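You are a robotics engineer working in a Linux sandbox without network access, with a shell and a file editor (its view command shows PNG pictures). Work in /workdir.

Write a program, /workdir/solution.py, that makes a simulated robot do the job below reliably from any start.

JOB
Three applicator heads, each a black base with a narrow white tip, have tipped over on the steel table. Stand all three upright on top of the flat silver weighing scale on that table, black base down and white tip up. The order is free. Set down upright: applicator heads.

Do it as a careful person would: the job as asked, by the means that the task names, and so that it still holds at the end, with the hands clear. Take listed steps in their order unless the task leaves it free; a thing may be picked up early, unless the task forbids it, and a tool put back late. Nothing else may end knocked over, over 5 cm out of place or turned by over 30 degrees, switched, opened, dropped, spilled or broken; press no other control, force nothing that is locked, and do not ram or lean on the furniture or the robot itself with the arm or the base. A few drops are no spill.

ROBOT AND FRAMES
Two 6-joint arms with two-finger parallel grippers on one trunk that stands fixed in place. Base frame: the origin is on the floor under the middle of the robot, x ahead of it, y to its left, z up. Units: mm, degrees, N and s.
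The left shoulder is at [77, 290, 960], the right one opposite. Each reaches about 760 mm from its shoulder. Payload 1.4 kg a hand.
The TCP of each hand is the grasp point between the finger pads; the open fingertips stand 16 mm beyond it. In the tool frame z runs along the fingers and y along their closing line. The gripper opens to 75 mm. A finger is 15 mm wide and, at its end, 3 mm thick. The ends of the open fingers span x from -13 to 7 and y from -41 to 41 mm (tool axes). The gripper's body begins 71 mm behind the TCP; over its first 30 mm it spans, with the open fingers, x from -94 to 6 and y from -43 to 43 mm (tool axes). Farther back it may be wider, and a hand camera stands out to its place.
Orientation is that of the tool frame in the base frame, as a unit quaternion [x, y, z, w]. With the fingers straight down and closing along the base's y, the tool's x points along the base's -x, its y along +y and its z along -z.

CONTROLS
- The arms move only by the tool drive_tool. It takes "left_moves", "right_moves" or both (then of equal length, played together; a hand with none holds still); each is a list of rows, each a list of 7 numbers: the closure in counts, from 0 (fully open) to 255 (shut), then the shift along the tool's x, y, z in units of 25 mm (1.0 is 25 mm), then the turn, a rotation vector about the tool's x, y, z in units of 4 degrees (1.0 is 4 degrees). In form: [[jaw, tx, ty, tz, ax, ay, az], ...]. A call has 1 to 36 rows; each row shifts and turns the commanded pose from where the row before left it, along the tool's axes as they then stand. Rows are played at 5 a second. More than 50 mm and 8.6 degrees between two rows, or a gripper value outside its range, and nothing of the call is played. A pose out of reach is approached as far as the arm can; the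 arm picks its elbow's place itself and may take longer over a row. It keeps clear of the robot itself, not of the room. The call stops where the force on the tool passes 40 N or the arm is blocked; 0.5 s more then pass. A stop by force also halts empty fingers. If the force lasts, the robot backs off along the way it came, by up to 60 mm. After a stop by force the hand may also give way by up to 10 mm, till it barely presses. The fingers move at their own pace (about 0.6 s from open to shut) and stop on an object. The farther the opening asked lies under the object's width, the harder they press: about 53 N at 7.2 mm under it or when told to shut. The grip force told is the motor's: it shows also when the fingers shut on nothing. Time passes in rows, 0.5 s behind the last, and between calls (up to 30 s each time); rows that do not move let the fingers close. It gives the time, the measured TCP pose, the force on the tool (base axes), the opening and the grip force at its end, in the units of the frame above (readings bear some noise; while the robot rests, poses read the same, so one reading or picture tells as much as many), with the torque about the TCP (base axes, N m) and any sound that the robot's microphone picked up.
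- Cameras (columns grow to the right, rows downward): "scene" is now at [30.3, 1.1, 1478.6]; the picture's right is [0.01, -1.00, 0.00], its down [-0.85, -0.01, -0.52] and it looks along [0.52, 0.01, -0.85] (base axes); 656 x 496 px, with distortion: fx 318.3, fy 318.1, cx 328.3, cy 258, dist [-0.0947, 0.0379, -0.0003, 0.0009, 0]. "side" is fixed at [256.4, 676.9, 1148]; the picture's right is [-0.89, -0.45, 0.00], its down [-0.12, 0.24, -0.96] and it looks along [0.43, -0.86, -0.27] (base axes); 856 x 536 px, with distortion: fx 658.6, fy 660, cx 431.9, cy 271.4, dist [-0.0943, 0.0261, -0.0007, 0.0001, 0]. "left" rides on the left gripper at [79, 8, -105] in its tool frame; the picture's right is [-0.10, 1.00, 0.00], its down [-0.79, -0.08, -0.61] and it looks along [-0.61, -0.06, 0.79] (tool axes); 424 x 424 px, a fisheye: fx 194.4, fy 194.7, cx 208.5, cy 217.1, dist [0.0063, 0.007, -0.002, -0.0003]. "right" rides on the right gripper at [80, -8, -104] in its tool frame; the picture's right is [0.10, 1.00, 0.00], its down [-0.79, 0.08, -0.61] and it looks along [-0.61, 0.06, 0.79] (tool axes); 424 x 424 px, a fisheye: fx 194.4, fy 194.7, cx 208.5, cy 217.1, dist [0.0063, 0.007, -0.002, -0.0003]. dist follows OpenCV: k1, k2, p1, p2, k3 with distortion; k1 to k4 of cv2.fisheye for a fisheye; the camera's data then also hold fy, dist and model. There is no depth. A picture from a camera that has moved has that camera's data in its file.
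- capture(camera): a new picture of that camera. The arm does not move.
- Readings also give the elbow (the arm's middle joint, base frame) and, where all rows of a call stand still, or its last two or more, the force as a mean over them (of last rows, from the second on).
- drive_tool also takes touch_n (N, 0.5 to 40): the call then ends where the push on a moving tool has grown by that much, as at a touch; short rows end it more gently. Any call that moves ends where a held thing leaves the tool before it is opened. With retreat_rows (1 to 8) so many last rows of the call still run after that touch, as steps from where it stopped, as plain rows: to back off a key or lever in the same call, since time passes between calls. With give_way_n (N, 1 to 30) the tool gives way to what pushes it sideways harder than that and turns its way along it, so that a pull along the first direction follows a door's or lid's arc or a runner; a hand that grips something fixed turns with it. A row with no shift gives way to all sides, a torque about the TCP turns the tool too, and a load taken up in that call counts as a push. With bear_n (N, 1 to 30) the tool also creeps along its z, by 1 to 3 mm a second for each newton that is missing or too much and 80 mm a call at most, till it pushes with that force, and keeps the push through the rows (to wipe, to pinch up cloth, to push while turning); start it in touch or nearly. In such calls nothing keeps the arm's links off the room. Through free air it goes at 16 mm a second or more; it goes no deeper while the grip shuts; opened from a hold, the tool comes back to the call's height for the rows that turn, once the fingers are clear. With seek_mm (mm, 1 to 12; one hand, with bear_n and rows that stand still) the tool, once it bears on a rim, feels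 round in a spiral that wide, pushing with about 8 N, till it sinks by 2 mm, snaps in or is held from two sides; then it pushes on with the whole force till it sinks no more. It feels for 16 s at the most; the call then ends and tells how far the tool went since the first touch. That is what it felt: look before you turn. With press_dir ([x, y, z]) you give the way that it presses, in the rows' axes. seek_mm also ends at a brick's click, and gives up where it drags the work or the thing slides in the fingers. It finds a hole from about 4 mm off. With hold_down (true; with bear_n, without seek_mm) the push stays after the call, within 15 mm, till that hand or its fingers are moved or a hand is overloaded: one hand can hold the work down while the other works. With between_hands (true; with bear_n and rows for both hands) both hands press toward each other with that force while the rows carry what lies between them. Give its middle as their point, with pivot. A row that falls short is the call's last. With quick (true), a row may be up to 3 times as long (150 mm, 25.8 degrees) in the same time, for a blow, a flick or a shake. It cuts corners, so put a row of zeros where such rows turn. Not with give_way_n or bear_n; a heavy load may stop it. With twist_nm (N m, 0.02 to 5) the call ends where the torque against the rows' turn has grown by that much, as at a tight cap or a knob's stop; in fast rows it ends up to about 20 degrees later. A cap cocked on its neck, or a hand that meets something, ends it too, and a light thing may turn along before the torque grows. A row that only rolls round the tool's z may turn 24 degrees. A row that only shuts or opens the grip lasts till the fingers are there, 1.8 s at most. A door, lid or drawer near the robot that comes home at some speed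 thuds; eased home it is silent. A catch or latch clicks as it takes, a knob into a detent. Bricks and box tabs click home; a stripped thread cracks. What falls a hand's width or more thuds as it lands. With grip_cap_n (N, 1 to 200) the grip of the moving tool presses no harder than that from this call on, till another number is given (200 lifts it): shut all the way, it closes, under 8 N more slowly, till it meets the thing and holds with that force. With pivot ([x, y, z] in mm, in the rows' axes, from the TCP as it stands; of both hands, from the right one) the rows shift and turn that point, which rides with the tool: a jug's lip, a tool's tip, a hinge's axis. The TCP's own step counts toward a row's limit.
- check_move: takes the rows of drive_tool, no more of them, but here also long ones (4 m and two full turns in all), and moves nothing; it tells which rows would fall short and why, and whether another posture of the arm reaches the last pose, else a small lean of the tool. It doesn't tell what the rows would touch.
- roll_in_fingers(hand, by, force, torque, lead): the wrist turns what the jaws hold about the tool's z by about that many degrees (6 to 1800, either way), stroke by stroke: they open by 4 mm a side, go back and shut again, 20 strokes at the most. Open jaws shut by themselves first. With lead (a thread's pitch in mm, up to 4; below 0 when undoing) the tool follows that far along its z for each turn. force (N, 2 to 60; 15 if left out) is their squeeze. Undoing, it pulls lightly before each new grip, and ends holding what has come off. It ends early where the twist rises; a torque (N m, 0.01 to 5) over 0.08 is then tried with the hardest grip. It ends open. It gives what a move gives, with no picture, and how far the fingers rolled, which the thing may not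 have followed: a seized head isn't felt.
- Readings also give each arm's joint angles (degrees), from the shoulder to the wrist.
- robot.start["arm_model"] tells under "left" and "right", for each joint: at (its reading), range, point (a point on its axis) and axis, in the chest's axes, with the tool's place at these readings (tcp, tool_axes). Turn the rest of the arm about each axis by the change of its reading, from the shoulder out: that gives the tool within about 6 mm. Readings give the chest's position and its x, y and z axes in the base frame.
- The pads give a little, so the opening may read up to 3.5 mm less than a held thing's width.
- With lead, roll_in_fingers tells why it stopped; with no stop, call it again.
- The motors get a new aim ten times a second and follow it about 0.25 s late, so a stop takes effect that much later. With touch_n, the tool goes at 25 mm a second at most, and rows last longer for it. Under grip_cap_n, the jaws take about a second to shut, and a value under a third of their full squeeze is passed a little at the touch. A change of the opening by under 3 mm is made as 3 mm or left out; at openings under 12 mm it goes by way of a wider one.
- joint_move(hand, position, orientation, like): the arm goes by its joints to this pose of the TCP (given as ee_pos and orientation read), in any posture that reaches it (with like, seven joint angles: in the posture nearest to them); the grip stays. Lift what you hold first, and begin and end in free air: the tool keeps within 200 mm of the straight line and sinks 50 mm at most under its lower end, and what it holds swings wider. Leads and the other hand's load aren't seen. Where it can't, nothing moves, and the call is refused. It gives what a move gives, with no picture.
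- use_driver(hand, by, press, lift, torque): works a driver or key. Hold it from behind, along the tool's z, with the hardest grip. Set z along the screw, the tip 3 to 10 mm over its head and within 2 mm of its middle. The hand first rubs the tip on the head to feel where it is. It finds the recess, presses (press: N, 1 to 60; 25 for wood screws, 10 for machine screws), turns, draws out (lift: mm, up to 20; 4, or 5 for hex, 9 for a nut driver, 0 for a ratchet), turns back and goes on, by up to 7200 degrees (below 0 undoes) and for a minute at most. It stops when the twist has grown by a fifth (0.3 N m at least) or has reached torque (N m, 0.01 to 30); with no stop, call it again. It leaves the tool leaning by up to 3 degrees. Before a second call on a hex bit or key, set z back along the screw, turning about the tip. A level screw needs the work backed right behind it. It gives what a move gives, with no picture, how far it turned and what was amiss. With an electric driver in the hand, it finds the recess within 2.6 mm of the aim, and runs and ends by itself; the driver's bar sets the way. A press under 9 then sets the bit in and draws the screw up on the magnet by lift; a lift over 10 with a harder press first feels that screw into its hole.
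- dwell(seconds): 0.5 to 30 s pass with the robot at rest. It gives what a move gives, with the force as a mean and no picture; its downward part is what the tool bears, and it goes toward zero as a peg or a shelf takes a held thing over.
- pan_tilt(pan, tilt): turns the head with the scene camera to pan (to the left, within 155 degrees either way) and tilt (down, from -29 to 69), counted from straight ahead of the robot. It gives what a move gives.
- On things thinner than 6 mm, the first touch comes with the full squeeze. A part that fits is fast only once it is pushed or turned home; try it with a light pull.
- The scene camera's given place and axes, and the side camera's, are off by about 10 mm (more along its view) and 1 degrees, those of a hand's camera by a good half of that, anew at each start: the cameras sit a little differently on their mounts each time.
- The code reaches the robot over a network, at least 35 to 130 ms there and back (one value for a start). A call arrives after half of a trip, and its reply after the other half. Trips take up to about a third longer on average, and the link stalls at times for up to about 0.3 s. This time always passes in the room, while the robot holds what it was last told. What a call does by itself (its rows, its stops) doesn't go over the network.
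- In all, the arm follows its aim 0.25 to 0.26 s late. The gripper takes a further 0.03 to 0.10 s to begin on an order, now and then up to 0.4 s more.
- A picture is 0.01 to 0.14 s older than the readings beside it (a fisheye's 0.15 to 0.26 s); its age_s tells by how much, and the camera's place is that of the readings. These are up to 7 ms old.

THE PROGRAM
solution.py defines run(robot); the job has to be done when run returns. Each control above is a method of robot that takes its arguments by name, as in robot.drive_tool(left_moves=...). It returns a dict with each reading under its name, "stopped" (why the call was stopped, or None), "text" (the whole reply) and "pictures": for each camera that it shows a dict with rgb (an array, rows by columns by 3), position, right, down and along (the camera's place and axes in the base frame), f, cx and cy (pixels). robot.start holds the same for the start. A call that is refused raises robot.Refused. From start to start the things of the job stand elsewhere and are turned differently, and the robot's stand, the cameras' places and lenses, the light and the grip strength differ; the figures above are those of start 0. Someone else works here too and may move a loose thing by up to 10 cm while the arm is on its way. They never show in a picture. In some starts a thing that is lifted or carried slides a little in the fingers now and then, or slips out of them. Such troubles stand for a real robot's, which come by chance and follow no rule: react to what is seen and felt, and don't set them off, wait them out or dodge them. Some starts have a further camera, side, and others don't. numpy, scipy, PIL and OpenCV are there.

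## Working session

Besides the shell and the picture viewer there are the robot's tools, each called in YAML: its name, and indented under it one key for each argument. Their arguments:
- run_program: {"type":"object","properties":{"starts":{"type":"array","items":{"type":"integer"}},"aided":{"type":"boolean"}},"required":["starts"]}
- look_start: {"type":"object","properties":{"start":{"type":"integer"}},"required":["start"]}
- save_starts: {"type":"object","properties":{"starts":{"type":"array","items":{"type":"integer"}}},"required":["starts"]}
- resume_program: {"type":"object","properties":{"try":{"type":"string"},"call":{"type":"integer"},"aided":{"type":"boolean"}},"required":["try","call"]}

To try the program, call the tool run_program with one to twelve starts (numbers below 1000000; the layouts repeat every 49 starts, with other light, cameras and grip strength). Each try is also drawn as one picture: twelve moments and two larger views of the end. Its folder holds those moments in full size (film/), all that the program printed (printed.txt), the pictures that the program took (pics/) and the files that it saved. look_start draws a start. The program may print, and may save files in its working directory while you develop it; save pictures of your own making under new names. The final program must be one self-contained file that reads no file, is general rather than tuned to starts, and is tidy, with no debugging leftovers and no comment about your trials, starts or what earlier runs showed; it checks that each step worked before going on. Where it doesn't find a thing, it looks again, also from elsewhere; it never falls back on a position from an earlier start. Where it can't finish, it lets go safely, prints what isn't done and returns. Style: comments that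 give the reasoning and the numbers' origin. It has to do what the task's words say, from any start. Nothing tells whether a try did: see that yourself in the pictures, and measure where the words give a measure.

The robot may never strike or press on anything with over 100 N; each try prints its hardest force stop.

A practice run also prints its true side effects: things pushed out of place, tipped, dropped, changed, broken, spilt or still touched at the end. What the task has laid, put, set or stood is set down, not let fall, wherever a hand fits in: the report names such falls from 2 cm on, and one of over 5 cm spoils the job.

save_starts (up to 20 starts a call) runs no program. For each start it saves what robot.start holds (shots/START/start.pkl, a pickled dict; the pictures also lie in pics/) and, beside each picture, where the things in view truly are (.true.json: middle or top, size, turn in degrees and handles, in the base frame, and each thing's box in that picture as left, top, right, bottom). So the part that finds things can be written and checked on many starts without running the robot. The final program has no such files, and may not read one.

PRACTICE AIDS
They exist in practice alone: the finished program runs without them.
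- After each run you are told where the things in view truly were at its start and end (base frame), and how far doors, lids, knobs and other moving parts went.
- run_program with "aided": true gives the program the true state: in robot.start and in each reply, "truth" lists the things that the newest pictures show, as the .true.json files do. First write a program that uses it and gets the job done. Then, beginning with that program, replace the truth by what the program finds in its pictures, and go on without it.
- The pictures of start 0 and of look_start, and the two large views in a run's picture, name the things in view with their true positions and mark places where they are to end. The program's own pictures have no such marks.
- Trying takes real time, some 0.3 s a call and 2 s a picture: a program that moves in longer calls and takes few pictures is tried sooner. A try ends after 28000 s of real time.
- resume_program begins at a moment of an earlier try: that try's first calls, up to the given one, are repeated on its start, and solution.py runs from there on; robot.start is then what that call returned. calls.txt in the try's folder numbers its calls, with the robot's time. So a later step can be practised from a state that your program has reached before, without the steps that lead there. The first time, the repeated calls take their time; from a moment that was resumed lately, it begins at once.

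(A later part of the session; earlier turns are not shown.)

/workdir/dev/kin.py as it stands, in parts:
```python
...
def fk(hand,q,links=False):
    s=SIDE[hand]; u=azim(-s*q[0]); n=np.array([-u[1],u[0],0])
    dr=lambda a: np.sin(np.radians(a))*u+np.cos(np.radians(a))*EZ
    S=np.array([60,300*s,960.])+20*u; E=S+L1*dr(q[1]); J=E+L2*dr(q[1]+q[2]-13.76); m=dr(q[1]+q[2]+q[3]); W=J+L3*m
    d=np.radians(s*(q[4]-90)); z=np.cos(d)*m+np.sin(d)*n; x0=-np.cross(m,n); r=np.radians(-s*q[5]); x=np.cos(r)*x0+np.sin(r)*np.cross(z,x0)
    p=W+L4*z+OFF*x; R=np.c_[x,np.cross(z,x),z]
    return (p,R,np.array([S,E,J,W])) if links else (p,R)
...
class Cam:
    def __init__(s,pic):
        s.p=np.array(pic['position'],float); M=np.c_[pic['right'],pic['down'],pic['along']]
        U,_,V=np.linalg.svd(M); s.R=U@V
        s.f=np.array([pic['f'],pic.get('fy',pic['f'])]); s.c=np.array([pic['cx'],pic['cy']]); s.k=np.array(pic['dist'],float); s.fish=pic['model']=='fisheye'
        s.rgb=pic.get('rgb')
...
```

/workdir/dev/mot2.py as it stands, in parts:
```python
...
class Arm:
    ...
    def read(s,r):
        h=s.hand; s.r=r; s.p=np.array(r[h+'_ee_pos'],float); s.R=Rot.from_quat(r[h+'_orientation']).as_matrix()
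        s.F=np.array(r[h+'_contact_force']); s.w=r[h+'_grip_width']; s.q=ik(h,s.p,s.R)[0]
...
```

View /tmp/m.png

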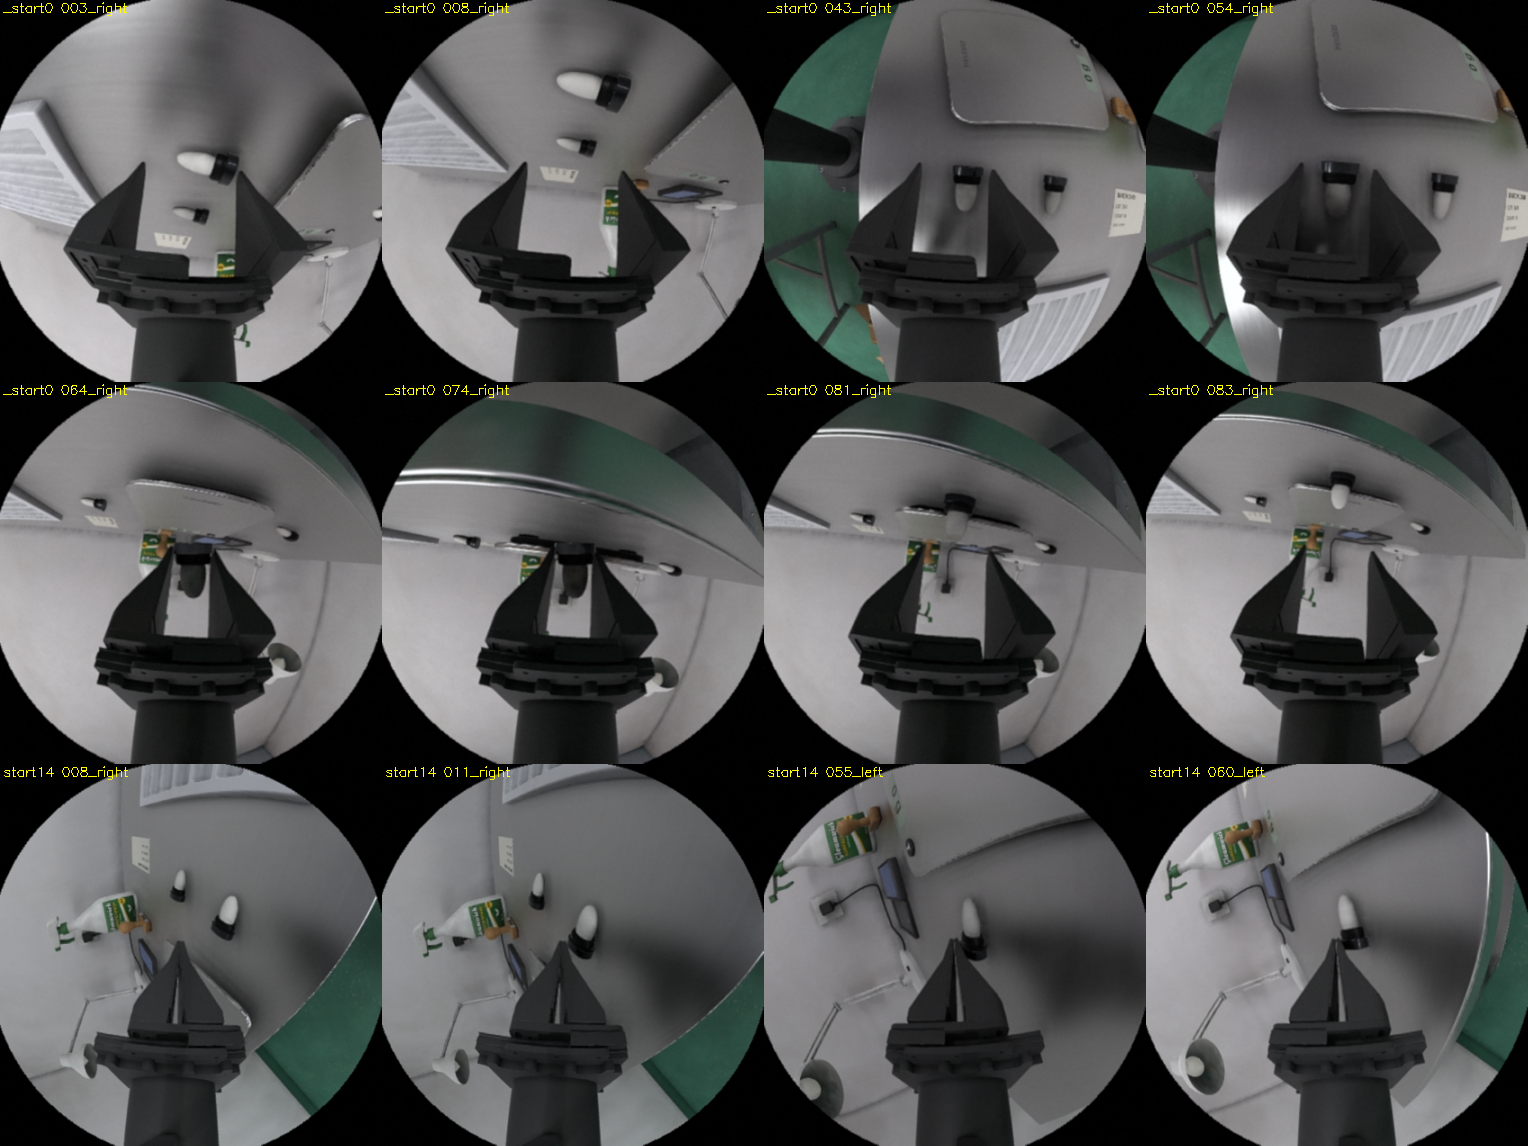

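```bash
mkdir -p /workdir/src && cd /workdir/src && cat > a_geometry.py <<'E'
"""Stand three tipped-over applicator heads upright on the weighing scale.

A head is stood up in one grip: the fingers take its black base across the
width while the hand leans over the white tip, and set it down with the hand
leaning the other way. The arm can take that grip only near the table's front,
so a head that lies badly is first fetched there, and one that lies too far off
to be pinched is first drawn nearer under a fingertip.

Each round surveys the table with the scene camera, measures one head with a
hand camera and makes one of these three moves. Slips, falls and things moved
by someone else therefore show in the next survey and are simply dealt with.

Units are mm and degrees, in the base frame unless said otherwise.
"""
import copy
from dataclasses import dataclass, replace

import cv2
import numpy as np
from scipy.ndimage import map_coordinates
from scipy.spatial.transform import Rotation

HEADS = 3
TABLE = 800.0                           # height of the table's top
SCALE_TOP = TABLE + 18.0
SCALE_HALF = np.array([110.0, 85.0])    # half the platter's length and width
BUTTON = np.array([85.0, 55.0])         # tare button, from the platter's middle
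UP = np.array([0.0, 0.0, 1.0])
SIDE = {"left": 1, "right": -1}


class Setback(Exception):
    """A move did not work out; the next round looks afresh."""


# ------------------------------------------------------------------ geometry

def rot(vector):
    return Rotation.from_rotvec(np.radians(vector)).as_matrix()


def rotvec(R):
    return np.degrees(Rotation.from_matrix(R).as_rotvec())


def about(axis, angle):
    """Turns about x, y or z (axis 0, 1, 2), for an array of angles of any shape."""
    a = np.radians(angle)
    i, j = (axis + 1) % 3, (axis + 2) % 3
    R = np.zeros(np.shape(a) + (3, 3))
    R[..., axis, axis] = 1
    R[..., i, i] = R[..., j, j] = np.cos(a)
    R[..., j, i], R[..., i, j] = np.sin(a), -np.sin(a)
    return R


def level(azimuth):
    """Level unit vector towards an azimuth."""
    return about(2, azimuth)[..., 0]


def dot(a, b):
    return (a * b).sum(-1)


def norm(v):
    return np.linalg.norm(v, axis=-1)


def wrap(angle):
    return (angle + 180) % 360 - 180


def grid(*axes):
    """All combinations of the given values, one flat array per argument."""
    return [g.ravel() for g in np.meshgrid(*axes, indexing="ij")]


def tool(azimuth, tilt, roll=0.0):
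    """Hand orientation: fingers down, then tipped towards the azimuth by tilt.

    Without roll the closing line is level. A positive tilt lowers the camera's
    side of the hand, a negative one the side of the fingers' fins.
    """
    return about(2, azimuth) @ about(1, 180 - np.asarray(tilt, float)) @ about(2, roll)


# ---------------------------------------------------------------- kinematics
# Lengths and joint ranges are those of robot.start["arm_model"]: a turret, three
# parallel joints (shoulder, elbow, wrist pitch), wrist yaw and roll.

TURRET = {hand: np.array([60.0, 300.0 * s, 960.0]) for hand, s in SIDE.items()}
SHOULDER_OUT, UPPER_ARM, FOREARM, WRIST, HAND, TCP_ASIDE = 20.0, 264.0, 252.3, 74.0, 166.1, 44.6
ELBOW_STRAIGHT = 13.76
JOINT_MIN = np.array([-148.0, -88, 2, -88, 2, -118])
JOINT_MAX = np.array([173.0, 118, 175, 88, 178, 118])
MAX_SPAN = 511.0    # shoulder to wrist; in the last 5 mm the elbow moves erratically


def inverse(hand, p, R):
    """Joint angles for poses of the TCP, and the span that they ask of the arm."""
    s, x, z = SIDE[hand], R[..., 0], R[..., 2]
    wrist = p - HAND * z - TCP_ASIDE * x - TURRET[hand]
    turret = np.degrees(np.arctan2(wrist[..., 1], wrist[..., 0]))
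    out, across = level(turret), level(turret + 90)
    link = z - dot(z, across)[..., None] * across
    link = link / norm(link)[..., None]
    r, h = dot(wrist - WRIST * link, out) - SHOULDER_OUT, (wrist - WRIST * link)[..., 2]
    span = np.hypot(r, h)
    bend = np.arccos((np.minimum(span, MAX_SPAN) ** 2 - UPPER_ARM ** 2 - FOREARM ** 2)
                     / (2 * UPPER_ARM * FOREARM))
    shoulder = np.degrees(np.arctan2(r, h) - np.arctan2(FOREARM * np.sin(bend),
                                                        UPPER_ARM + FOREARM * np.cos(bend)))
    elbow = np.degrees(bend) + ELBOW_STRAIGHT
    pitch = np.degrees(np.arctan2(dot(link, out), link[..., 2])) % 360 - shoulder - elbow
    yaw = 90 + s * np.degrees(np.arcsin(np.clip(dot(z, across), -1, 1)))
    x0 = np.cross(across, link)
    roll = np.degrees(np.arctan2(dot(np.cross(x0, x), z), dot(x0, x)))
    return np.stack([-s * turret, shoulder, elbow, pitch, yaw, -s * roll], -1), span


def forward(hand, q):
    """Poses of the TCP for joint angles."""
    s = SIDE[hand]
    turret = about(2, -s * q[..., 0])
    upper = turret @ about(1, q[..., 1])
    fore = upper @ about(1, q[..., 2] - ELBOW_STRAIGHT)
    link = fore @ about(1, q[..., 3] + ELBOW_STRAIGHT)
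    R = link @ about(0, s * (90 - q[..., 4])) @ about(2, -s * q[..., 5])
    p = (TURRET[hand] + SHOULDER_OUT * turret[..., 0] + UPPER_ARM * upper[..., 2]
         + FOREARM * fore[..., 2] + WRIST * link[..., 2] + HAND * R[..., 2] + TCP_ASIDE * R[..., 0])
    return p, R


def bearing(hand, xy):
    """Azimuth in which an arm reaches out to a place."""
    d = np.asarray(xy)[..., :2] - TURRET[hand][:2]
    return np.degrees(np.arctan2(d[..., 1], d[..., 0]))


# -------------------------------------------------------------------- shapes

# A finger's outline in tool axes, measured in hand-camera pictures. Its straight
# edge runs along x = 7, on the camera's side; its fin widens to the other side.
FINGER_Z = np.array([-56.0, -48, -40, -30, -20, -10, 0, 8, 14, 16])
FINGER_THICK = np.array([23.2, 22.3, 18.95, 14.85, 10.65, 6.8, 5.1, 3.7, 2.7, 0.9])
FIN_Z = np.array([16.0, 13, 5, -5, -15, -25, -33])
FIN_X = np.array([-4.6, -7.5, -14.8, -21.9, -28.3, -34.9, -40.1])
TIP_STRAIGHT = np.array([7.0, 0.0, 16.0])   # the two corners of a pad's end
TIP_FIN = np.array([-4.6, 0.0, 16.0])


def finger_outline(side, opening):
    """Outer edge from root to tip, the pad's end, then back along the fin."""
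    line = np.array([(7, y, z) for y, z in zip(FINGER_THICK, FINGER_Z)] + [(6.5, 0, 16)]
                    + [(x, 0, z) for x, z in zip(FIN_X, FIN_Z)], float)
    line[:, 1] = side * (line[:, 1] + opening / 2)
    return line


def hand_points(opening):
    """Points on the fingers, body, camera and wrist, for clearance checks."""
    fin_x = np.interp(-FINGER_Z, np.r_[-FIN_Z, 56], np.r_[FIN_X, -94])
    thick = np.maximum(FINGER_THICK, 3)
    parts = [np.c_[7 + f * (fin_x - 7), side * (opening / 2 + g * thick), FINGER_Z]
             for side in (1, -1) for f in (0, 0.5, 1) for g in (0, 1)]
    parts.append(np.c_[tuple(grid(np.linspace(-94, 6, 5), np.linspace(-43, 43, 5), [-71, -101]))])
    parts.append([(x, y, z) for y in (-18, 0, 18) for x, z in
                  ((87, -99), (101, -117), (75, -108), (55, -125), (30, -125))])
    angle, z = grid(np.arange(0, 360, 45), np.arange(-125, -230, -25))
    parts.append(38 * level(angle) + np.outer(z, UP) - [TCP_ASIDE, 0, 0])
    return np.vstack(parts)


def ovals(*sections):
    t = np.linspace(0, 2 * np.pi, 32, endpoint=False)
    c, s = (np.sign(v) * np.abs(v) ** 0.95 for v in (np.cos(t), np.sin(t)))
    return np.vstack([np.c_[w * c, d * s, np.full(len(t), a)] for a, w, d in sections])


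# A head as three convex parts, fitted to close-up pictures. Each section is
# (distance from the base's face, half width, half thickness).
RING = ovals((0, 15.3, 8.85), (8, 14.85, 9.1))
NECK = ovals((8, 13.7, 8.4), (16.2, 12.9, 7.1))
WHITE_TIP = ovals((16.2, 9.3, 5.25), (21, 10.4, 5.3), (26, 10.25, 5.5), (31, 9.7, 5),
                  (36, 8.6, 4.1), (40, 6.8, 3), (42.5, 4.7, 1.9), (43.7, 2.5, 1.1))
HEAD_POINTS = np.vstack([RING, NECK, WHITE_TIP])
HEAD_LENGTH, HEAD_WIDTH = 43.7, 30.6
LYING_TILT = 99.0       # it rests on ring and tip, so its axis dips by 9 degrees


@dataclass
class Head:
    """A head at rest. Lying, its tip points to the heading; standing, a flat side does."""
    spot: np.ndarray    # the point of the table or scale below its middle
    heading: float
    standing: bool = False

    def place(self, points):
        """Points of the head's own frame in the base frame."""
        if not self.standing:
            points = (points - [0, 0, 22]) @ about(0, LYING_TILT).T + 6.8 * UP
        return points @ about(2, self.heading + 90).T + self.spot

    def shifted(self, shift):
        return replace(self, spot=self.spot + shift)


@dataclass
class Scale:
    middle: np.ndarray  # of the platter's top
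    heading: float      # of its length, towards the display

    def local(self, points):
        return ((points - self.middle) @ about(2, self.heading))[..., :2]

    def place(self, xy):
        xy = np.asarray(xy, float)
        return self.middle + xy @ about(2, self.heading)[:, :2].T

    def inset(self, points):
        """How far inside the platter's edge points lie; negative outside."""
        return (SCALE_HALF - np.abs(self.local(points))).min(-1)

    def corners(self):
        return self.place(SCALE_HALF * [(1, 1), (1, -1), (-1, -1), (-1, 1)])


E
cat > b_vision.py <<'E'
# -------------------------------------------------------------------- vision

class View:
    """A picture with its camera's lens and pose."""

    def __init__(self, picture):
        self.p = np.array(picture["position"], float)
        u, _, v = np.linalg.svd(np.c_[picture["right"], picture["down"], picture["along"]])
        self.R = u @ v
        self.f = np.array([picture["f"], picture["fy"]])
        self.c = np.array([picture["cx"], picture["cy"]])
        self.k = picture["dist"]
        self.fisheye = picture["model"] == "fisheye"
        self.grey = cv2.GaussianBlur(picture["rgb"].astype(np.float32).mean(2), (0, 0), 0.7)
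        self.hidden = np.zeros(self.grey.shape, np.uint8)

    def moved(self, R, shift):
        """The same picture with the camera turned by R about the origin, then shifted."""
        view = copy.copy(self)
        view.p, view.R = R @ self.p + shift, R @ self.R
        return view

    def project(self, points):
        X, k = (points - self.p) @ self.R, self.k
        if self.fisheye:
            r = norm(X[..., :2]) + 1e-9
            t = np.arctan2(r, X[..., 2])
            gain = t * np.polyval([k[3], k[2], k[1], k[0], 1], t * t) / r
            return X[..., :2] * gain[..., None] * self.f + self.c
        x, y = X[..., 0] / X[..., 2], X[..., 1] / X[..., 2]
        r2 = x * x + y * y
        gain = np.polyval([k[4], k[1], k[0], 1], r2)
        return np.stack([x * gain + 2 * k[2] * x * y + k[3] * (r2 + 2 * x * x),
                         y * gain + 2 * k[3] * x * y + k[2] * (r2 + 2 * y * y)], -1) * self.f + self.c

    def sample(self, uv):
        return map_coordinates(self.grey, [uv[..., 1], uv[..., 0]], order=1, mode="nearest")

    def visible(self, uv):
        return map_coordinates(self.hidden, [uv[..., 1], uv[..., 0]], order=0, cval=1) == 0

    def hide_hand(self, opening):
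        """Mask the fingers and the gripper's body; the view must be in tool axes."""
        root = [(x, y, -58) for x in (7, -94) for y in (0, 23)]
        shapes = [np.vstack([finger_outline(side, opening),
                             (np.array(root) + [0, opening / 2, 0]) * [1, side, 1]]) for side in (1, -1)]
        shapes.append(np.c_[tuple(grid([6, -94], [-43, 0, 43], [-58, -150]))])
        for shape in shapes:
            hull = cv2.convexHull(np.round(self.project(shape)).astype(np.int32))
            cv2.fillConvexPoly(self.hidden, hull, 1)
        self.hidden = cv2.dilate(self.hidden, np.ones((5, 5), np.uint8))

    def contrast(self, uv, step):
        """Relative rise in brightness across points, from -step to +step."""
        after, before = self.sample(uv + step), self.sample(uv - step)
        return (after - before) / (after + before + 30)     # 30 keeps noise down in the dark

    def edges(self, uv, normal, polarity, reach):
        """Offset and contrast of the nearest strong edge along each normal.

        Polarity is 1 for brighter outside, -1 for darker and 0 for either.
        """
        s = np.arange(-reach, reach + 0.01, 0.25)
        at = uv[:, None] + s[:, None] * normal[:, None]
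        after, before = self.sample(at + normal[:, None]), self.sample(at - normal[:, None])
        rise = np.where(polarity[:, None] == 0, np.abs(after - before), (after - before) * polarity[:, None])
        best = np.argmax(rise * np.exp(-0.5 * (s / reach) ** 2), 1)
        near = np.abs(s - s[best][:, None]) <= 1.3
        peak = (rise * near).max(1)
        weight = (np.maximum(rise - 0.6 * peak[:, None], 0) + 1e-9) * near
        strength = peak / ((after + before)[np.arange(len(uv)), best] + 30)
        return (weight * s).sum(1) / weight.sum(1), strength * self.visible(uv)


def fit_edges(view, x, sigma, outline, pixels, reaches):
    """Gauss-Newton fit of parameters x, with a prior of zero +- sigma, to a picture's edges.

    outline(x) gives model points, normals and polarities; pixels(x, points) projects them.
    """
    for reach in reaches:
        points, normal, polarity = outline(x)
        uv = pixels(x, points)
        offset, strength = view.edges(uv, normal, polarity, reach)
        # Faint and far-off edges count less; a clear one is good to about 0.6 px.
        weight = np.clip(strength / 0.12, 0, 1) / np.hypot(1, 3 * offset / reach) / 0.6
        J = np.stack([dot(pixels(x + 0.01 * e, points) - uv, normal) / 0.01 * weight
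                      for e in np.eye(len(x))], 1)
        x = x + np.linalg.solve(J.T @ J + np.diag(sigma ** -2.0), J.T @ (offset * weight) - x / sigma ** 2)
    return x


def calibrate_mount(view, opening):
    """A hand camera's true pose in tool axes, from the outline of its own fingers.

    The given pose is off by some 5 mm an axis, more than a grip on a head allows.
    """
    points, tangents = [], []
    for side in (1, -1):
        line = finger_outline(side, opening)
        for a, b in zip(line, line[1:]):
            for f in np.linspace(0.15, 0.85, int(min(4, norm(b - a) / 1.5))):
                points.append(a + f * (b - a))
                tangents.append(side * (b - a) / norm(b - a))
    points, tangents = np.array(points), np.array(tangents)
    along = view.project(points + 0.1 * tangents) - view.project(points)
    normal = np.c_[-along[:, 1], along[:, 0]] / norm(along)[:, None]

    def mounted(x):
        return view.moved(rot(x[3:]), view.p - rot(x[3:]) @ view.p + x[:3])

    shifts = np.c_[tuple(grid(*[np.arange(-18, 18.1, 1.5)] * 3))]
    score = np.clip(view.contrast(view.project(points - shifts[:, None]), 2 * normal), -0.15, 0.15)
    x = fit_edges(view, np.r_[shifts[score.mean(1).argmax()], 0, 0, 0], np.array([6, 6, 6, 0.5, 0.5, 0.5]),
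                  lambda x: (points, normal, np.ones(len(points))),
                  lambda x, P: mounted(x).project(P), (4, 3, 2.5, 2, 2))
    return mounted(x)


def head_outline(view, head, spacing):
    """Points of a head's visible outline (own frame), with image normals and polarities."""
    hulls = []
    for part in (RING, NECK, WHITE_TIP):
        uv = view.project(head.place(part))
        order = cv2.convexHull(uv.astype(np.float32), returnPoints=False)[:, 0]
        side = np.roll(uv[order], -1, 0) - uv[order]
        length = norm(side) + 1e-9
        hulls.append((part[order], uv[order], side, length, np.c_[side[:, 1], -side[:, 0]] / length[:, None]))
    shoulder, beyond = head.place(np.array([[0, 0, 16.2], [0, 0, 17.2]]))
    tip_in_front = dot(view.p - shoulder, beyond - shoulder) > 0
    outline = []
    for k, (points, uv, side, length, normal) in enumerate(hulls):
        ends = np.cumsum(length)
        s = np.arange(spacing / 2, ends[-1], spacing)
        i = np.searchsorted(ends, s)
        f = (1 - (ends[i] - s) / length[i])[:, None]
        outside = uv[i] + f * side[i] + 0.5 * spacing * normal[i]
        in_ring, in_neck, in_tip = (dot(outside[:, None] - h[1], h[4]).max(1) < 0 for h in hulls)
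        if k < 2:
            # Black is darker than all else, also than the tip where that comes out behind it.
            keep, polarity = ~(in_ring | in_neck | in_tip & tip_in_front), np.ones(len(s))
        else:
            # In the hand's shadow the tip can be darker than the table, but never than the base.
            on_black = in_ring | in_neck
            keep, polarity = ~on_black | tip_in_front, -1.0 * (on_black | (not view.fisheye))
        at = points[i] + f * (np.roll(points, -1, 0) - points)[i]
        outline.append((at[keep], normal[i][keep], polarity[keep]))
    return [np.concatenate(column) for column in zip(*outline)]


def likeness(view, uv, normal, polarity, step):
    """How well an outline lies on edges of the right kind: 1 at best, 0 on a blank."""
    rise = view.contrast(uv, step * normal)
    seen = view.visible(uv)
    black = polarity > 0
    # Even a sharp edge between white tip and steel has under half the base's contrast.
    value = np.where(polarity == 0, np.abs(rise), rise * polarity) / np.where(black, 0.3, 0.12)
    value = np.clip(value, -1, 1) * seen
    # A part that is more than 40 % hidden can't earn its full share.
    return sum(share * value[..., part].sum(-1) / np.maximum(seen[..., part].sum(-1), 0.6 * part.sum() + 1e-9)
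               for share, part in ((0.6, black), (0.4, ~black)))


def match_head(view, guess, radius, turn, pivot=None, tilt_sigma=0.01):
    """Best fit of the head model within radius and +- turn of a guess.

    A hand camera's tilt about the pivot is fitted too: the head is known to rest
    level. Returns the likeness, the head and the correction of the camera's tilt.
    """
    free_height = pivot is not None
    pivot = pivot if free_height else view.p
    px_per_mm = view.f[0] / norm(guess.spot - view.p)
    step = max(1.3, 2.8 * px_per_mm)
    span = np.arange(-radius, radius + 0.1, 3.0)
    shifts = np.c_[tuple(grid(span, span, [-7.0, 0.0, 7.0] if free_height else [0.0]))]
    shifts = shifts[norm(shifts[:, :2]) <= radius + 1]
    starts = []
    for turned in np.arange(-turn, turn + 0.1, 15.0):
        head = replace(guess, heading=guess.heading + turned)
        points, normal, polarity = head_outline(view, head, max(1.0, 3 * px_per_mm))
        score = likeness(view, view.project(head.place(points) + shifts[:, None]), normal, polarity, step)
        starts.append((score.max(), np.r_[shifts[score.argmax()], turned, 0, 0]))

    def posed(x):
        R = rot([x[4], x[5], 0])
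        return view.moved(R, pivot - R @ pivot), Head(guess.spot + x[:3], guess.heading + x[3], guess.standing)

    def outline(x):
        return head_outline(*posed(x), max(0.7, 1.3 * px_per_mm))

    def pixels(x, points):
        camera, head = posed(x)
        return camera.project(head.place(points))

    sigma = np.array([50, 50, 12 if free_height else 0.01, 200, tilt_sigma, tilt_sigma])
    reaches = (5, 4, 3, 3, 2, 2, 2) if view.fisheye else (2, 1.5, 1.5, 1.5)
    fits = []
    for _, x in sorted(starts, key=lambda start: -start[0])[:3]:
        x = fit_edges(view, x, sigma, outline, pixels, reaches)
        points, normal, polarity = outline(x)
        fits.append((likeness(view, pixels(x, points), normal, polarity, 1.3), posed(x)[1], rot([x[4], x[5], 0])))
    return max(fits, key=lambda fit: fit[0])


# The table as seen from above: rows run along x and columns along y.
CELL = 2.0
MAP_X, MAP_Y = np.arange(340, 960, CELL), np.arange(-520, 560, CELL)
MAP_POINTS = np.stack(np.meshgrid(MAP_X, MAP_Y, [0.0], indexing="ij"), -1)[:, :, 0]


def cells(points):
    """Map cells of points, as (column, row)."""
    return np.round((points[..., 1::-1] - [MAP_Y[0], MAP_X[0]]) / CELL).astype(np.int32)


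def disc(radius):
    return cv2.getStructuringElement(cv2.MORPH_ELLIPSE, (2 * int(radius / CELL) + 1,) * 2)


def top_view(view, height):
    """Log brightness of a level plane, so that differences don't depend on the light."""
    return np.log(view.sample(view.project(MAP_POINTS + height * UP)) + 10)


def find_scale(view):
    """The rectangle of the platter's size with the most edge along all sides and a blank inside."""
    top = top_view(view, SCALE_TOP)
    centre, size = np.array([660.0, 30.0, SCALE_TOP]), 400
    half = np.round(SCALE_HALF / CELL).astype(int)

    def search(heading):
        axes = about(2, heading)[:2, :2]
        corner = (centre[:2] - [MAP_X[0], MAP_Y[0]]) / CELL - axes @ [size / 2, size / 2]
        turned = cv2.warpAffine(top, np.c_[axes[::-1, ::-1], corner[::-1]], (size, size),
                                flags=cv2.INTER_LINEAR | cv2.WARP_INVERSE_MAP, borderMode=cv2.BORDER_REPLICATE)
        score = 0
        for axis, image in enumerate((turned, turned.T)):
            # The platter's rim is a faint line: average along it first, to get over the grain.
            smooth = cv2.blur(image, (15, 1))
            edge = np.tanh(np.abs(np.roll(smooth, 1, 0) - np.roll(smooth, -1, 0)) / 0.05)
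            line = cv2.blur(cv2.blur(edge, (2 * half[1 - axis] - 17, 1)), (1, 3))   # less the round corners
            sides = sum(np.sqrt(np.maximum(np.roll(line, s * half[axis], 0)
                                           - np.roll(line, s * (half[axis] - 5), 0), 0)) for s in (1, -1))
            score = score + (sides.T if axis else sides) / 4
        score = score[half[0]:-half[0], half[1]:-half[1]]
        at = np.array(np.unravel_index(score.argmax(), score.shape)) + half - size / 2
        return score.max(), Scale(centre + np.r_[axes @ at * CELL, 0], heading)

    def best(headings):
        return max(map(search, headings), key=lambda found: found[0])

    score, scale = best(best(np.arange(0, 180, 3.0))[1].heading + np.arange(-2, 2.1))
    # The dark ring of the tare button tells the display's end from the other.
    around = BUTTON + np.c_[tuple(grid(*[np.arange(-10, 11, 2.0)] * 2))]
    here, there = (view.sample(view.project(scale.place(s * around))).std() for s in (1, -1))
    return score, scale if here > there else Scale(scale.middle, scale.heading + 180)


def find_front_edge(view):
    """x of the table's front edge: the farthest line that runs right across the view."""
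    top = top_view(view, TABLE)[:, np.abs(MAP_Y) < 350]
    change = cv2.dilate(np.abs(np.gradient(cv2.blur(top, (9, 1)), axis=0)), np.ones((5, 1)))
    line = np.percentile(change, 35, axis=1) * (MAP_X < 640)
    return MAP_X[np.flatnonzero(line > 0.5 * line.max())[-1]] - 2 * CELL


def find_heads(view, scale, edge):
    """Fit the head model at each small dark patch; returns (likeness, head), best first."""
    top = top_view(view, TABLE + 10)
    dark = cv2.morphologyEx(top, cv2.MORPH_BLACKHAT, disc(22))
    dark = cv2.GaussianBlur(dark, (0, 0), 2) * (MAP_X > edge - 30)[:, None]
    peaks = np.argwhere((dark == cv2.dilate(dark, disc(12))) & (dark > 0.45))
    found = []
    for i, j in sorted(peaks, key=lambda ij: -dark[tuple(ij)])[:20]:
        spot = MAP_POINTS[i, j] + (TABLE + 10) * UP
        floor = SCALE_TOP if scale.inset(spot) > 0 else TABLE
        spot = view.p + (spot - view.p) * (floor + 10 - view.p[2]) / (spot[2] - view.p[2]) - 10 * UP
        lying = match_head(view, Head(spot, 0.0), 21, 180)
        standing = match_head(view, Head(spot, 0.0, True), 12, 90)
        found.append((*max(lying, standing, key=lambda fit: fit[0])[:2], lying[0], standing[0]))
    return sorted(found, key=lambda fit: -fit[0])


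E
cat > /workdir/dev/t_scene.py <<'E'
import sys,json,glob,time,pickle
exec(open('/workdir/src/a_geometry.py').read()); exec(open('/workdir/src/b_vision.py').read())
np.set_printoptions(precision=1,suppress=True,linewidth=200)
def load(png):
    d=json.load(open(png[:-4]+'.json')); d['rgb']=cv2.imread(png)[...,::-1]; return d
if __name__=='__main__':
  for i in range(50):
    s=pickle.load(open(f'/workdir/shots/{i}/start.pkl','rb')); v=View(s['pictures']['scene'])
    T=json.load(open(f'/workdir/shots/{i}/pics/000_scene.true.json'))['things']
    ts=[t for t in T if t['name']=='parts scale'][0]; tb=[t for t in T if 'button' in t['name']]
    t0=time.time(); sc,scale=find_scale(v); t1=time.time(); e=find_front_edge(v)
    off=scale.middle-ts['centre']
    print(i,f'{sc:.2f}',off[:2],f"{wrap(scale.heading-(ts['yaw']-90)):.0f}",(scale.place(BUTTON)-off-tb[0]['centre'])[:2] if tb else None,'edge',e-off[0],f'{t1-t0:.1f}s')
E
cd /workdir/dev; cat ../runs/006_start14/pics/005_scene.json; python3 - <<'E'
exec(open('/workdir/src/a_geometry.py').read())
import kin
rng=np.random.default_rng(0)
for h in SIDE:
  for k in range(3):
    q=rng.uniform([-40,10,40,-60,40,-100],[40,60,110,60,140,100]); p,R=kin.fk(h,q); p2,R2=forward(h,q)
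    print(np.abs(p-p2).max(),np.abs(R-R2).max(),np.abs(inverse(h,p,R)[0]-q).max())
print(np.abs(tool(20,30,40)-kin.tool(20,30,40)).max())
E
python3 t_scene.py
```

```text
{"position": [42.9, 0.0, 1493.6], "right": [-0.0003, -1.0, 0.0], "down": [-0.7433, 0.0002, -0.669], "along": [0.669, -0.0002, -0.7433], "f": 344.5, "cx": 328.3, "cy": 258.0, "fy": 344.3, "dist": [-0.0947, 0.0379, -0.0003, 0.0009, 0], "model": "radial", "age_s": 0.025}5.684341886080802e-14 2.220446049250313e-16 7.105427357601002e-14
1.1368683772161603e-13 3.712308238590367e-16 1.4210854715202004e-14
2.842170943040401e-14 1.1102230246251565e-16 1.4210854715202004e-14
1.1368683772161603e-13 1.1102230246251565e-16 4.263256414560601e-14
1.1368683772161603e-13 1.1102230246251565e-16 5.684341886080802e-14
1.1368683772161603e-13 1.6653345369377348e-16 7.815970093361102e-14
1.1102230246251565e-16
0 0.80 [7.6 1.9] 1 [-1.7  0.6] edge 484.409370523098 0.2s
1 0.58 [285. -17.] -111 [  5. 167.] edge 257.0 0.2s
2 0.73 [ 5.3 -6.3] -1 [0.4 2.1] edge 480.72002397520396 0.2s
3 0.66 [374.7 175.4] -88 [ -25.6 -139. ] edge 95.34141324162329 0.2s
4 0.81 [-5.9 15.8] 0 None edge 479.94752907335464 0.2s
5 0.71 [-6.6 11.9] -2 [ 0.8 -2.5] edge 474.6236060493766 0.2s
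6 0.70 [19.9 -6.8] 0 [ 1.5 -0.3] edge 482.066185794676 0.2s
7 0.65 [225.7 -35.7] -94 [ 22.1 146. ] edge 286.2675243127999 0.2s
8 0.67 [ 13.7 -23.4] -1 None edge 526.3440920589868 0.2s
9 0.65 [ -45.1 -258. ] 178 [187.9  77.8] edge 535.1489357874068 0.2s
10 0.74 [ 4.4 -8. ] 0 [-1.  -0.2] edge 469.562229804008 0.2s
11 0.73 [-5.5 -2.6] 1 None edge 483.4990083753962 0.2s
12 0.61 [-398.5  236.7] 179 None edge 1020.5391690820061 0.2s
13 0.80 [4.7 4.1] 0 [ 1.1 -0. ] edge 483.2571273758542 0.2s
14 0.75 [4.9 8.9] 1 None edge 531.1106292123451 0.2s
15 0.77 [19.6 -2.4] 1 [0.9 2.3] edge 482.4339631528394 0.2s
16 0.62 [-12.    2.2] -3 [-2.7  3.5] edge 490.01544309711244 0.2s
17 0.67 [-64.9   5.5] 89 [ -23.  -140.9] edge 516.9208075124825 0.2s
18 0.86 [ 4. -7.] 0 [ 0. -1.] edge 486.0 0.2s
19 0.68 [-19.6 -20.7] -1 [-0.9  1.8] edge 487.6483586618648 0.2s
20 0.63 [354.7 160.6] 106 [148.9 -66.6] edge 127.28287968869449 0.2s
21 0.71 [ 12.  -12.3] 0 [ 1.2 -0. ] edge 487.9519889336593 0.2s
22 0.73 [7.1 6.4] -1 None edge 530.8584605901914 0.2s
23 0.70 [-10.   21.2] 0 None edge 483.96510073149386 0.2s
24 0.69 [ 20.2 -18.1] 0 [0.6 1.2] edge 477.8029258817181 0.2s
25 0.72 [-7.   5.5] 0 [ 1.1 -0.2] edge 488.9603934183417 0.2s
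26 0.64 [-83.2 139.8] -104 [ 20.  158.9] edge 563.221126381073 0.2s
27 0.64 [-303.  182.] -82 [ 37. 128.] edge 791.0 0.2s
28 0.67 [ 0.7 -8. ] -1 None edge 481.30977956239167 0.2s
29 0.82 [11.8  9.5] 0 [-1.1  0.2] edge 482.1505013913279 0.2s
30 0.74 [-236.3 -101.5] -92 None edge 704.3361292207271 0.2s
31 0.74 [-7.7  4.4] 1 [-2.1  2. ] edge 483.6781619177167 0.2s
32 0.80 [-2.7 14.3] 0 [ 1.  -0.4] edge 486.6776148367794 0.2s
33 0.80 [ 8.8 -7.6] -1 [-1.   0.1] edge 485.17791609569906 0.2s
34 0.77 [12.7 16.6] -1 [0.4 0.9] edge 483.26588225416754 0.2s
35 0.81 [-12.6  14.5] -180 [-97.9 178.6] edge 488.59917661801467 0.2s
36 0.60 [-232.9  304.4] -13 [ 15.  -17.6] edge 714.931383426625 0.2s
37 0.74 [-25.6   2.2] -1 [-0.  -1.2] edge 483.61107004919427 0.2s
38 0.71 [13.8 -7.6] 1 None edge 486.23299998577795 0.2s
39 0.67 [19.5 -7. ] -1 [-0.4 -2. ] edge 476.52492272816926 0.2s
40 0.66 [-248.3  -70.3] 87 [136.5 -32.8] edge 704.2574426492649 0.2s
41 0.68 [-13.    5.7] 0 [-0.8 -0.1] edge 480.95217650498296 0.2s
42 0.76 [-4.4 10.7] -180 [-91.8 181.3] edge 542.3563519340764 0.2s
43 0.80 [30.7 14.9] 0 [-0.6 -0.3] edge 481.33750384344546 0.2s
44 0.77 [-5. -8.] 0 [0.9 0.2] edge 487.0033399333498 0.2s
45 0.83 [ 2.8 26.2] 2 [ 2.1 -2.5] edge 487.2214327777069 0.2s
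46 0.61 [-47.   -9.4] -176 [-177.9  -98. ] edge 503.02925909572093 0.2s
47 0.59 [-256.7  -42. ] 16 [ 14.  -24.9] edge 786.6836034782746 0.2s
48 0.77 [-1.2  7.9] -1 None edge 459.1739148449984 0.2s
49 0.82 [12.5 -2.8] 0 [-0.5 -0.7] edge 481.50415294297375 0.2s
```

```bash
cd /workdir/dev; cat > t2.py <<'E'
from t_scene import *
ims=[]
for i in [1,3,7,9,12,17,20,26,27,30,36,40,46,47,0,16,35,42]:
    s=pickle.load(open(f'/workdir/shots/{i}/start.pkl','rb')); v=View(s['pictures']['scene'])
    uv=v.project(MAP_POINTS+SCALE_TOP*UP).astype(np.float32)
    a=cv2.remap(s['pictures']['scene']['rgb'][...,::-1].copy(),uv[...,0],uv[...,1],cv2.INTER_LINEAR)
    a=a[40:290,150:400][::-1,::-1].copy(); cv2.putText(a,str(i),(3,12),0,0.45,(0,255,255)); ims.append(a)
cv2.imwrite('/tmp/m.png',np.vstack([np.hstack(ims[k:k+6]) for k in (0,6,12)]))
E
python3 t2.py
```

```text
(no output)
```

View /tmp/m.png

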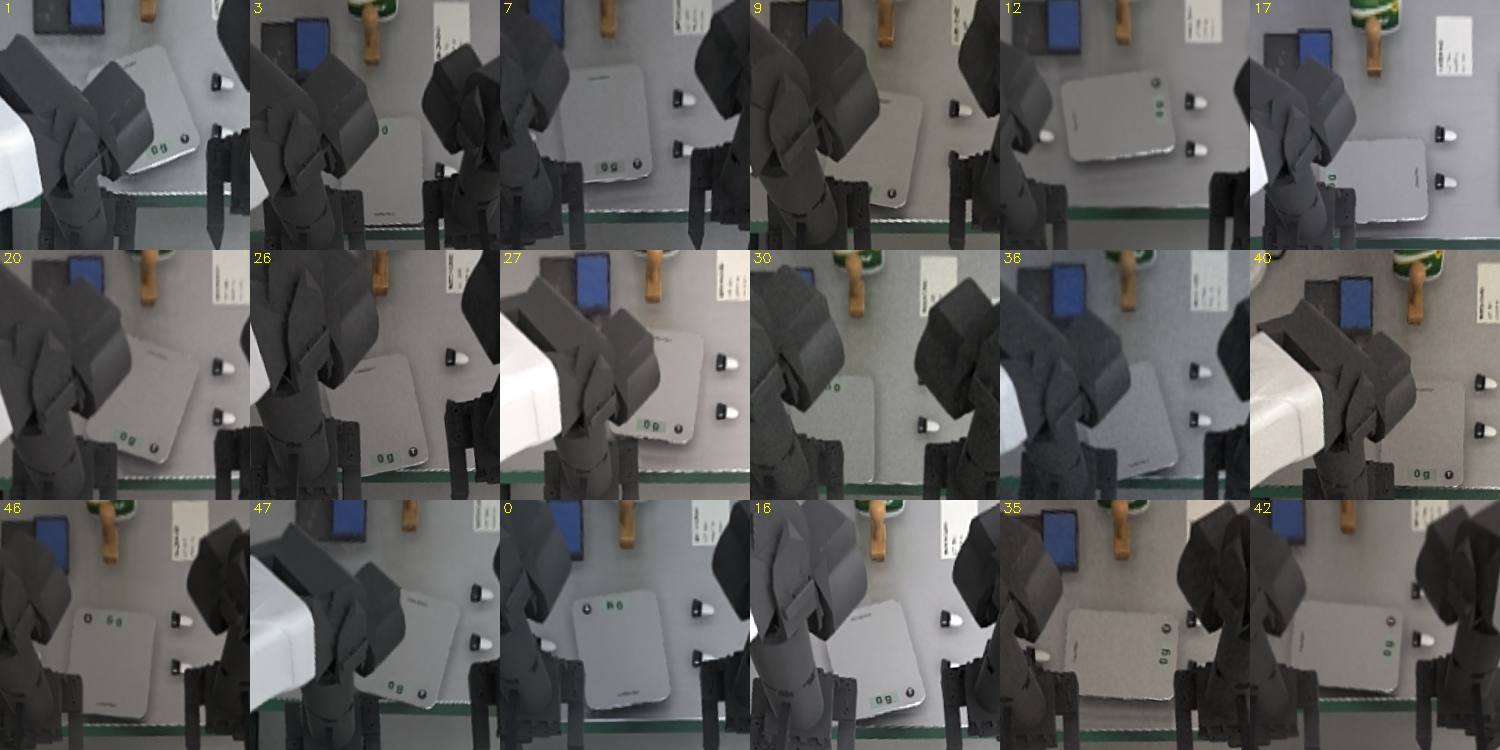

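```bash
cd /workdir/src && python3 - <<'E'
s=open('b_vision.py').read()
a=s.index('def find_scale(view):'); b=s.index('def find_front_edge')
s=s[:a]+'''def find_scale(view, near=None):
    """Best place of the platter in a scene picture, anywhere or by a known pose; returns (score, scale).

    The platter hardly differs from the steel, so four cues are summed: a rim that is
    brighter than the shade round it, a blank middle, the green display and the dark button.
    """
    top = top_view(view, SCALE_TOP)
    uv = view.project(MAP_POINTS + SCALE_TOP * UP).astype(np.float32)
    red, green, blue = np.log(cv2.remap(view.rgb, uv, None, cv2.INTER_LINEAR).astype(np.float32) + 10).transpose(2, 0, 1)
    green = cv2.blur(green - np.maximum(red, blue), (3, 3))
    green = np.clip((green - cv2.blur(green, (41, 41))) / 0.04, -1, 1)
    steel = np.median(top[(MAP_X > 560) & (MAP_X < 820)][:, np.abs(MAP_Y) < 300])
    blank = np.float32(np.abs(top - steel) < 0.4)
    spot = cv2.blur(cv2.morphologyEx(top, cv2.MORPH_BLACKHAT, disc(14)), (7, 7))
    layers = np.dstack([top, blank, green, np.clip(spot / 0.3, 0, 1)])
    centre, size = (near.middle, 160) if near else (np.array([660.0, 30.0, SCALE_TOP]), 380)
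    length, width = np.round(SCALE_HALF / CELL).astype(int)

    def at(image, along, across):
        return np.roll(image, (-round(along), -round(across)), (0, 1))

    def search(heading):
        axes = about(2, heading)[:2, :2]
        corner = (centre[:2] - [MAP_X[0], MAP_Y[0]]) / CELL - axes @ [size / 2, size / 2]
        top, blank, green, spot = cv2.split(cv2.warpAffine(
            layers, np.c_[axes[::-1, ::-1], corner[::-1]], (size, size),
            flags=cv2.INTER_LINEAR | cv2.WARP_INVERSE_MAP, borderMode=cv2.BORDER_REPLICATE))
        rim = 0
        for turn, half, side in ((np.asarray, length, width), (np.transpose, width, length)):
            smooth, clear = cv2.blur(turn(top), (11, 1)), turn(blank)
            step = np.tanh((at(smooth, -2, 0) - at(smooth, 2, 0)) / 0.06)
            for s in (1, -1):       # each side without its round corners
                line = cv2.blur(s * step * at(clear, -3 * s, 0), (2 * side - 17, 1))
                rim = rim + turn(at(line, s * half, 0)) / 4
        score = (0.55 * rim + 0.15 * cv2.blur(blank, (2 * width - 5, 2 * length - 5))
                 + 0.15 * at(cv2.blur(green, (23, 9)), BUTTON[0] / CELL, 0) + 0.15 * at(spot, *BUTTON / CELL))
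        border = size // 2 - 3 if near else length
        score = score[border:size - border + 1, border:size - border + 1]
        cell = np.array(np.unravel_index(score.argmax(), score.shape)) + border - size / 2
        return score.max(), Scale(centre + np.r_[axes @ cell * CELL, 0], heading)

    def best(headings):
        return max(map(search, headings), key=lambda found: found[0])

    return best((near or best(np.arange(0, 360, 4.0))[1]).heading + np.arange(-3, 3.1))


'''+s[b:]
s=s.replace('''        self.grey = cv2''','''        self.rgb = np.ascontiguousarray(picture["rgb"])
        self.grey = cv2''').replace('GaussianBlur(picture["rgb"].astype','GaussianBlur(self.rgb.astype')
open('b_vision.py','w').write(s)
E
cd ../dev; python3 t_scene.py
```

```text
0 0.97 [9.6 2.2] 1 [-1.7  0.6] edge 482.43399384190775 0.5s
1 0.53 [-274.8  148.7] 160 [144.  138.5] edge 816.777887887637 0.5s
2 0.89 [ 5.1 -8.3] -1 [0.4 2.1] edge 480.8595369226922 0.5s
3 0.51 [239.6 157.1] -89 [ -27.1 -140. ] edge 230.43597038171106 0.5s
4 0.95 [-6.3 15.8] -1 None edge 480.265360326355 0.5s
5 0.88 [-6.9 10.6] 0 [-1.1  0.5] edge 474.8687293327147 0.5s
6 0.89 [21.3 -7.8] -1 [0.1 0.9] edge 480.7166860149308 0.5s
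7 0.60 [-246.8 -105.5] -179 [157.7 127.9] edge 758.8337657113404 0.5s
8 0.87 [ 14.9 -22.6] 0 None edge 525.0698966019463 0.5s
9 0.49 [259.9   8.4] 97 [146.  -46.9] edge 230.08581480876205 0.5s
10 0.94 [  4.6 -10. ] 0 [-1.  -0.2] edge 469.42271685651974 0.5s
11 0.94 [-3.1 -4.2] 1 None edge 481.126889792293 0.5s
12 0.89 [-24.4  12.6] -1 None edge 646.4423088848118 0.4s
13 0.89 [4. 5.] 2 [ 3. -3.] edge 484.0 0.5s
14 0.97 [2.9 8.6] 1 None edge 533.0860058935353 0.5s
15 0.95 [19.6 -2.4] 1 [0.9 2.3] edge 482.4339631528394 0.5s
16 0.57 [393.5 106.6] 51 [ 84.7 -25. ] edge 84.53940538445727 0.5s
17 0.60 [358.  154.6] 79 [ -31.8 -125.6] edge 94.019770863124 0.5s
18 0.98 [ 4. -7.] 0 [ 0. -1.] edge 486.0 0.5s
19 0.92 [-18.9 -20.2] 0 [0.2 0.4] edge 486.9077181993679 0.5s
20 0.58 [318.7 109.3] 57 [ 65.2 -73.1] edge 163.34062043647145 0.5s
21 0.89 [ 11.3 -14.2] -1 [0.7 1.7] edge 488.71350808445857 0.5s
22 0.90 [6.5 8.5] 0 None edge 531.5413512563579 0.5s
23 0.64 [-12.  21.] 0 None edge 485.9541445222304 0.5s
24 0.89 [ 19.9 -20.1] 0 [0.6 1.2] edge 478.0812720836383 0.5s
25 0.89 [-7.   5.5] 0 [ 1.1 -0.2] edge 488.9603934183417 0.5s
26 0.53 [350.2 107.8] 50 [ 80.7 -28.9] edge 129.78316560405392 0.5s
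27 0.72 [1.  0.7] 1 [ 0.9 -1.2] edge 487.02846896802237 0.5s
28 0.51 [246.7  97.9] -80 None edge 235.29694336753585 0.5s
29 0.98 [11.8  9.5] 0 [-1.1  0.2] edge 482.1505013913279 0.5s
30 0.52 [221.6  -2.6] -73 None edge 246.43542216893331 0.5s
31 0.93 [-7.8  3.2] 2 [-3.1  3.5] edge 483.8497194094491 0.5s
32 0.94 [-2.7 14.3] 0 [ 1.  -0.4] edge 486.6776148367794 0.5s
33 0.97 [ 9. -6.] 1 [2. 2.] edge 485.0 0.5s
34 0.91 [12.3 16.7] 0 [ 1.1 -0.8] edge 483.73083939566607 0.5s
35 0.95 [-10.7  12.3] 0 [-0.1  1.4] edge 486.74356146498326 0.5s
36 0.54 [284.9 121.6] -114 [ -24.4 -168.8] edge 197.12541432780608 0.5s
37 0.86 [-25.9   2.2] -2 [ 1.  -2.6] edge 483.9044606801393 0.5s
38 0.60 [-277.2  -45.1] 10 None edge 777.2225203965595 0.5s
39 0.86 [21.6 -6.2] -2 [ 0.3 -3.6] edge 474.4053770420908 0.5s
40 0.64 [-33.4 -17.3] -2 [-0.9  3. ] edge 489.4265956802361 0.5s
41 0.88 [-13.1   4.3] 1 [-2.1  1.2] edge 481.10959056485024 0.5s
42 0.93 [-5.3 10.1] 1 [1.4 1.5] edge 543.3232999046081 0.5s
43 0.97 [30.7 14.9] 0 [-0.6 -0.3] edge 481.33750384344546 0.5s
44 0.58 [397.4 133.4] -40 [-36.7  58.4] edge 84.56623856294686 0.5s
45 0.97 [ 3.6 27.4] 1 [ 1.1 -1. ] edge 486.42178003642664 0.5s
46 0.83 [-11.3  -9.8] 0 [-0.7 -0.2] edge 467.31690648389076 0.5s
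47 0.73 [-7.2 -6.8] -2 [0.1 3.6] edge 537.2260767538371 0.5s
48 0.94 [0.7 7.9] 0 None edge 457.3477766210632 0.4s
49 0.97 [10.5 -3.1] 0 [-0.5 -0.7] edge 483.484689080457 0.5s
```

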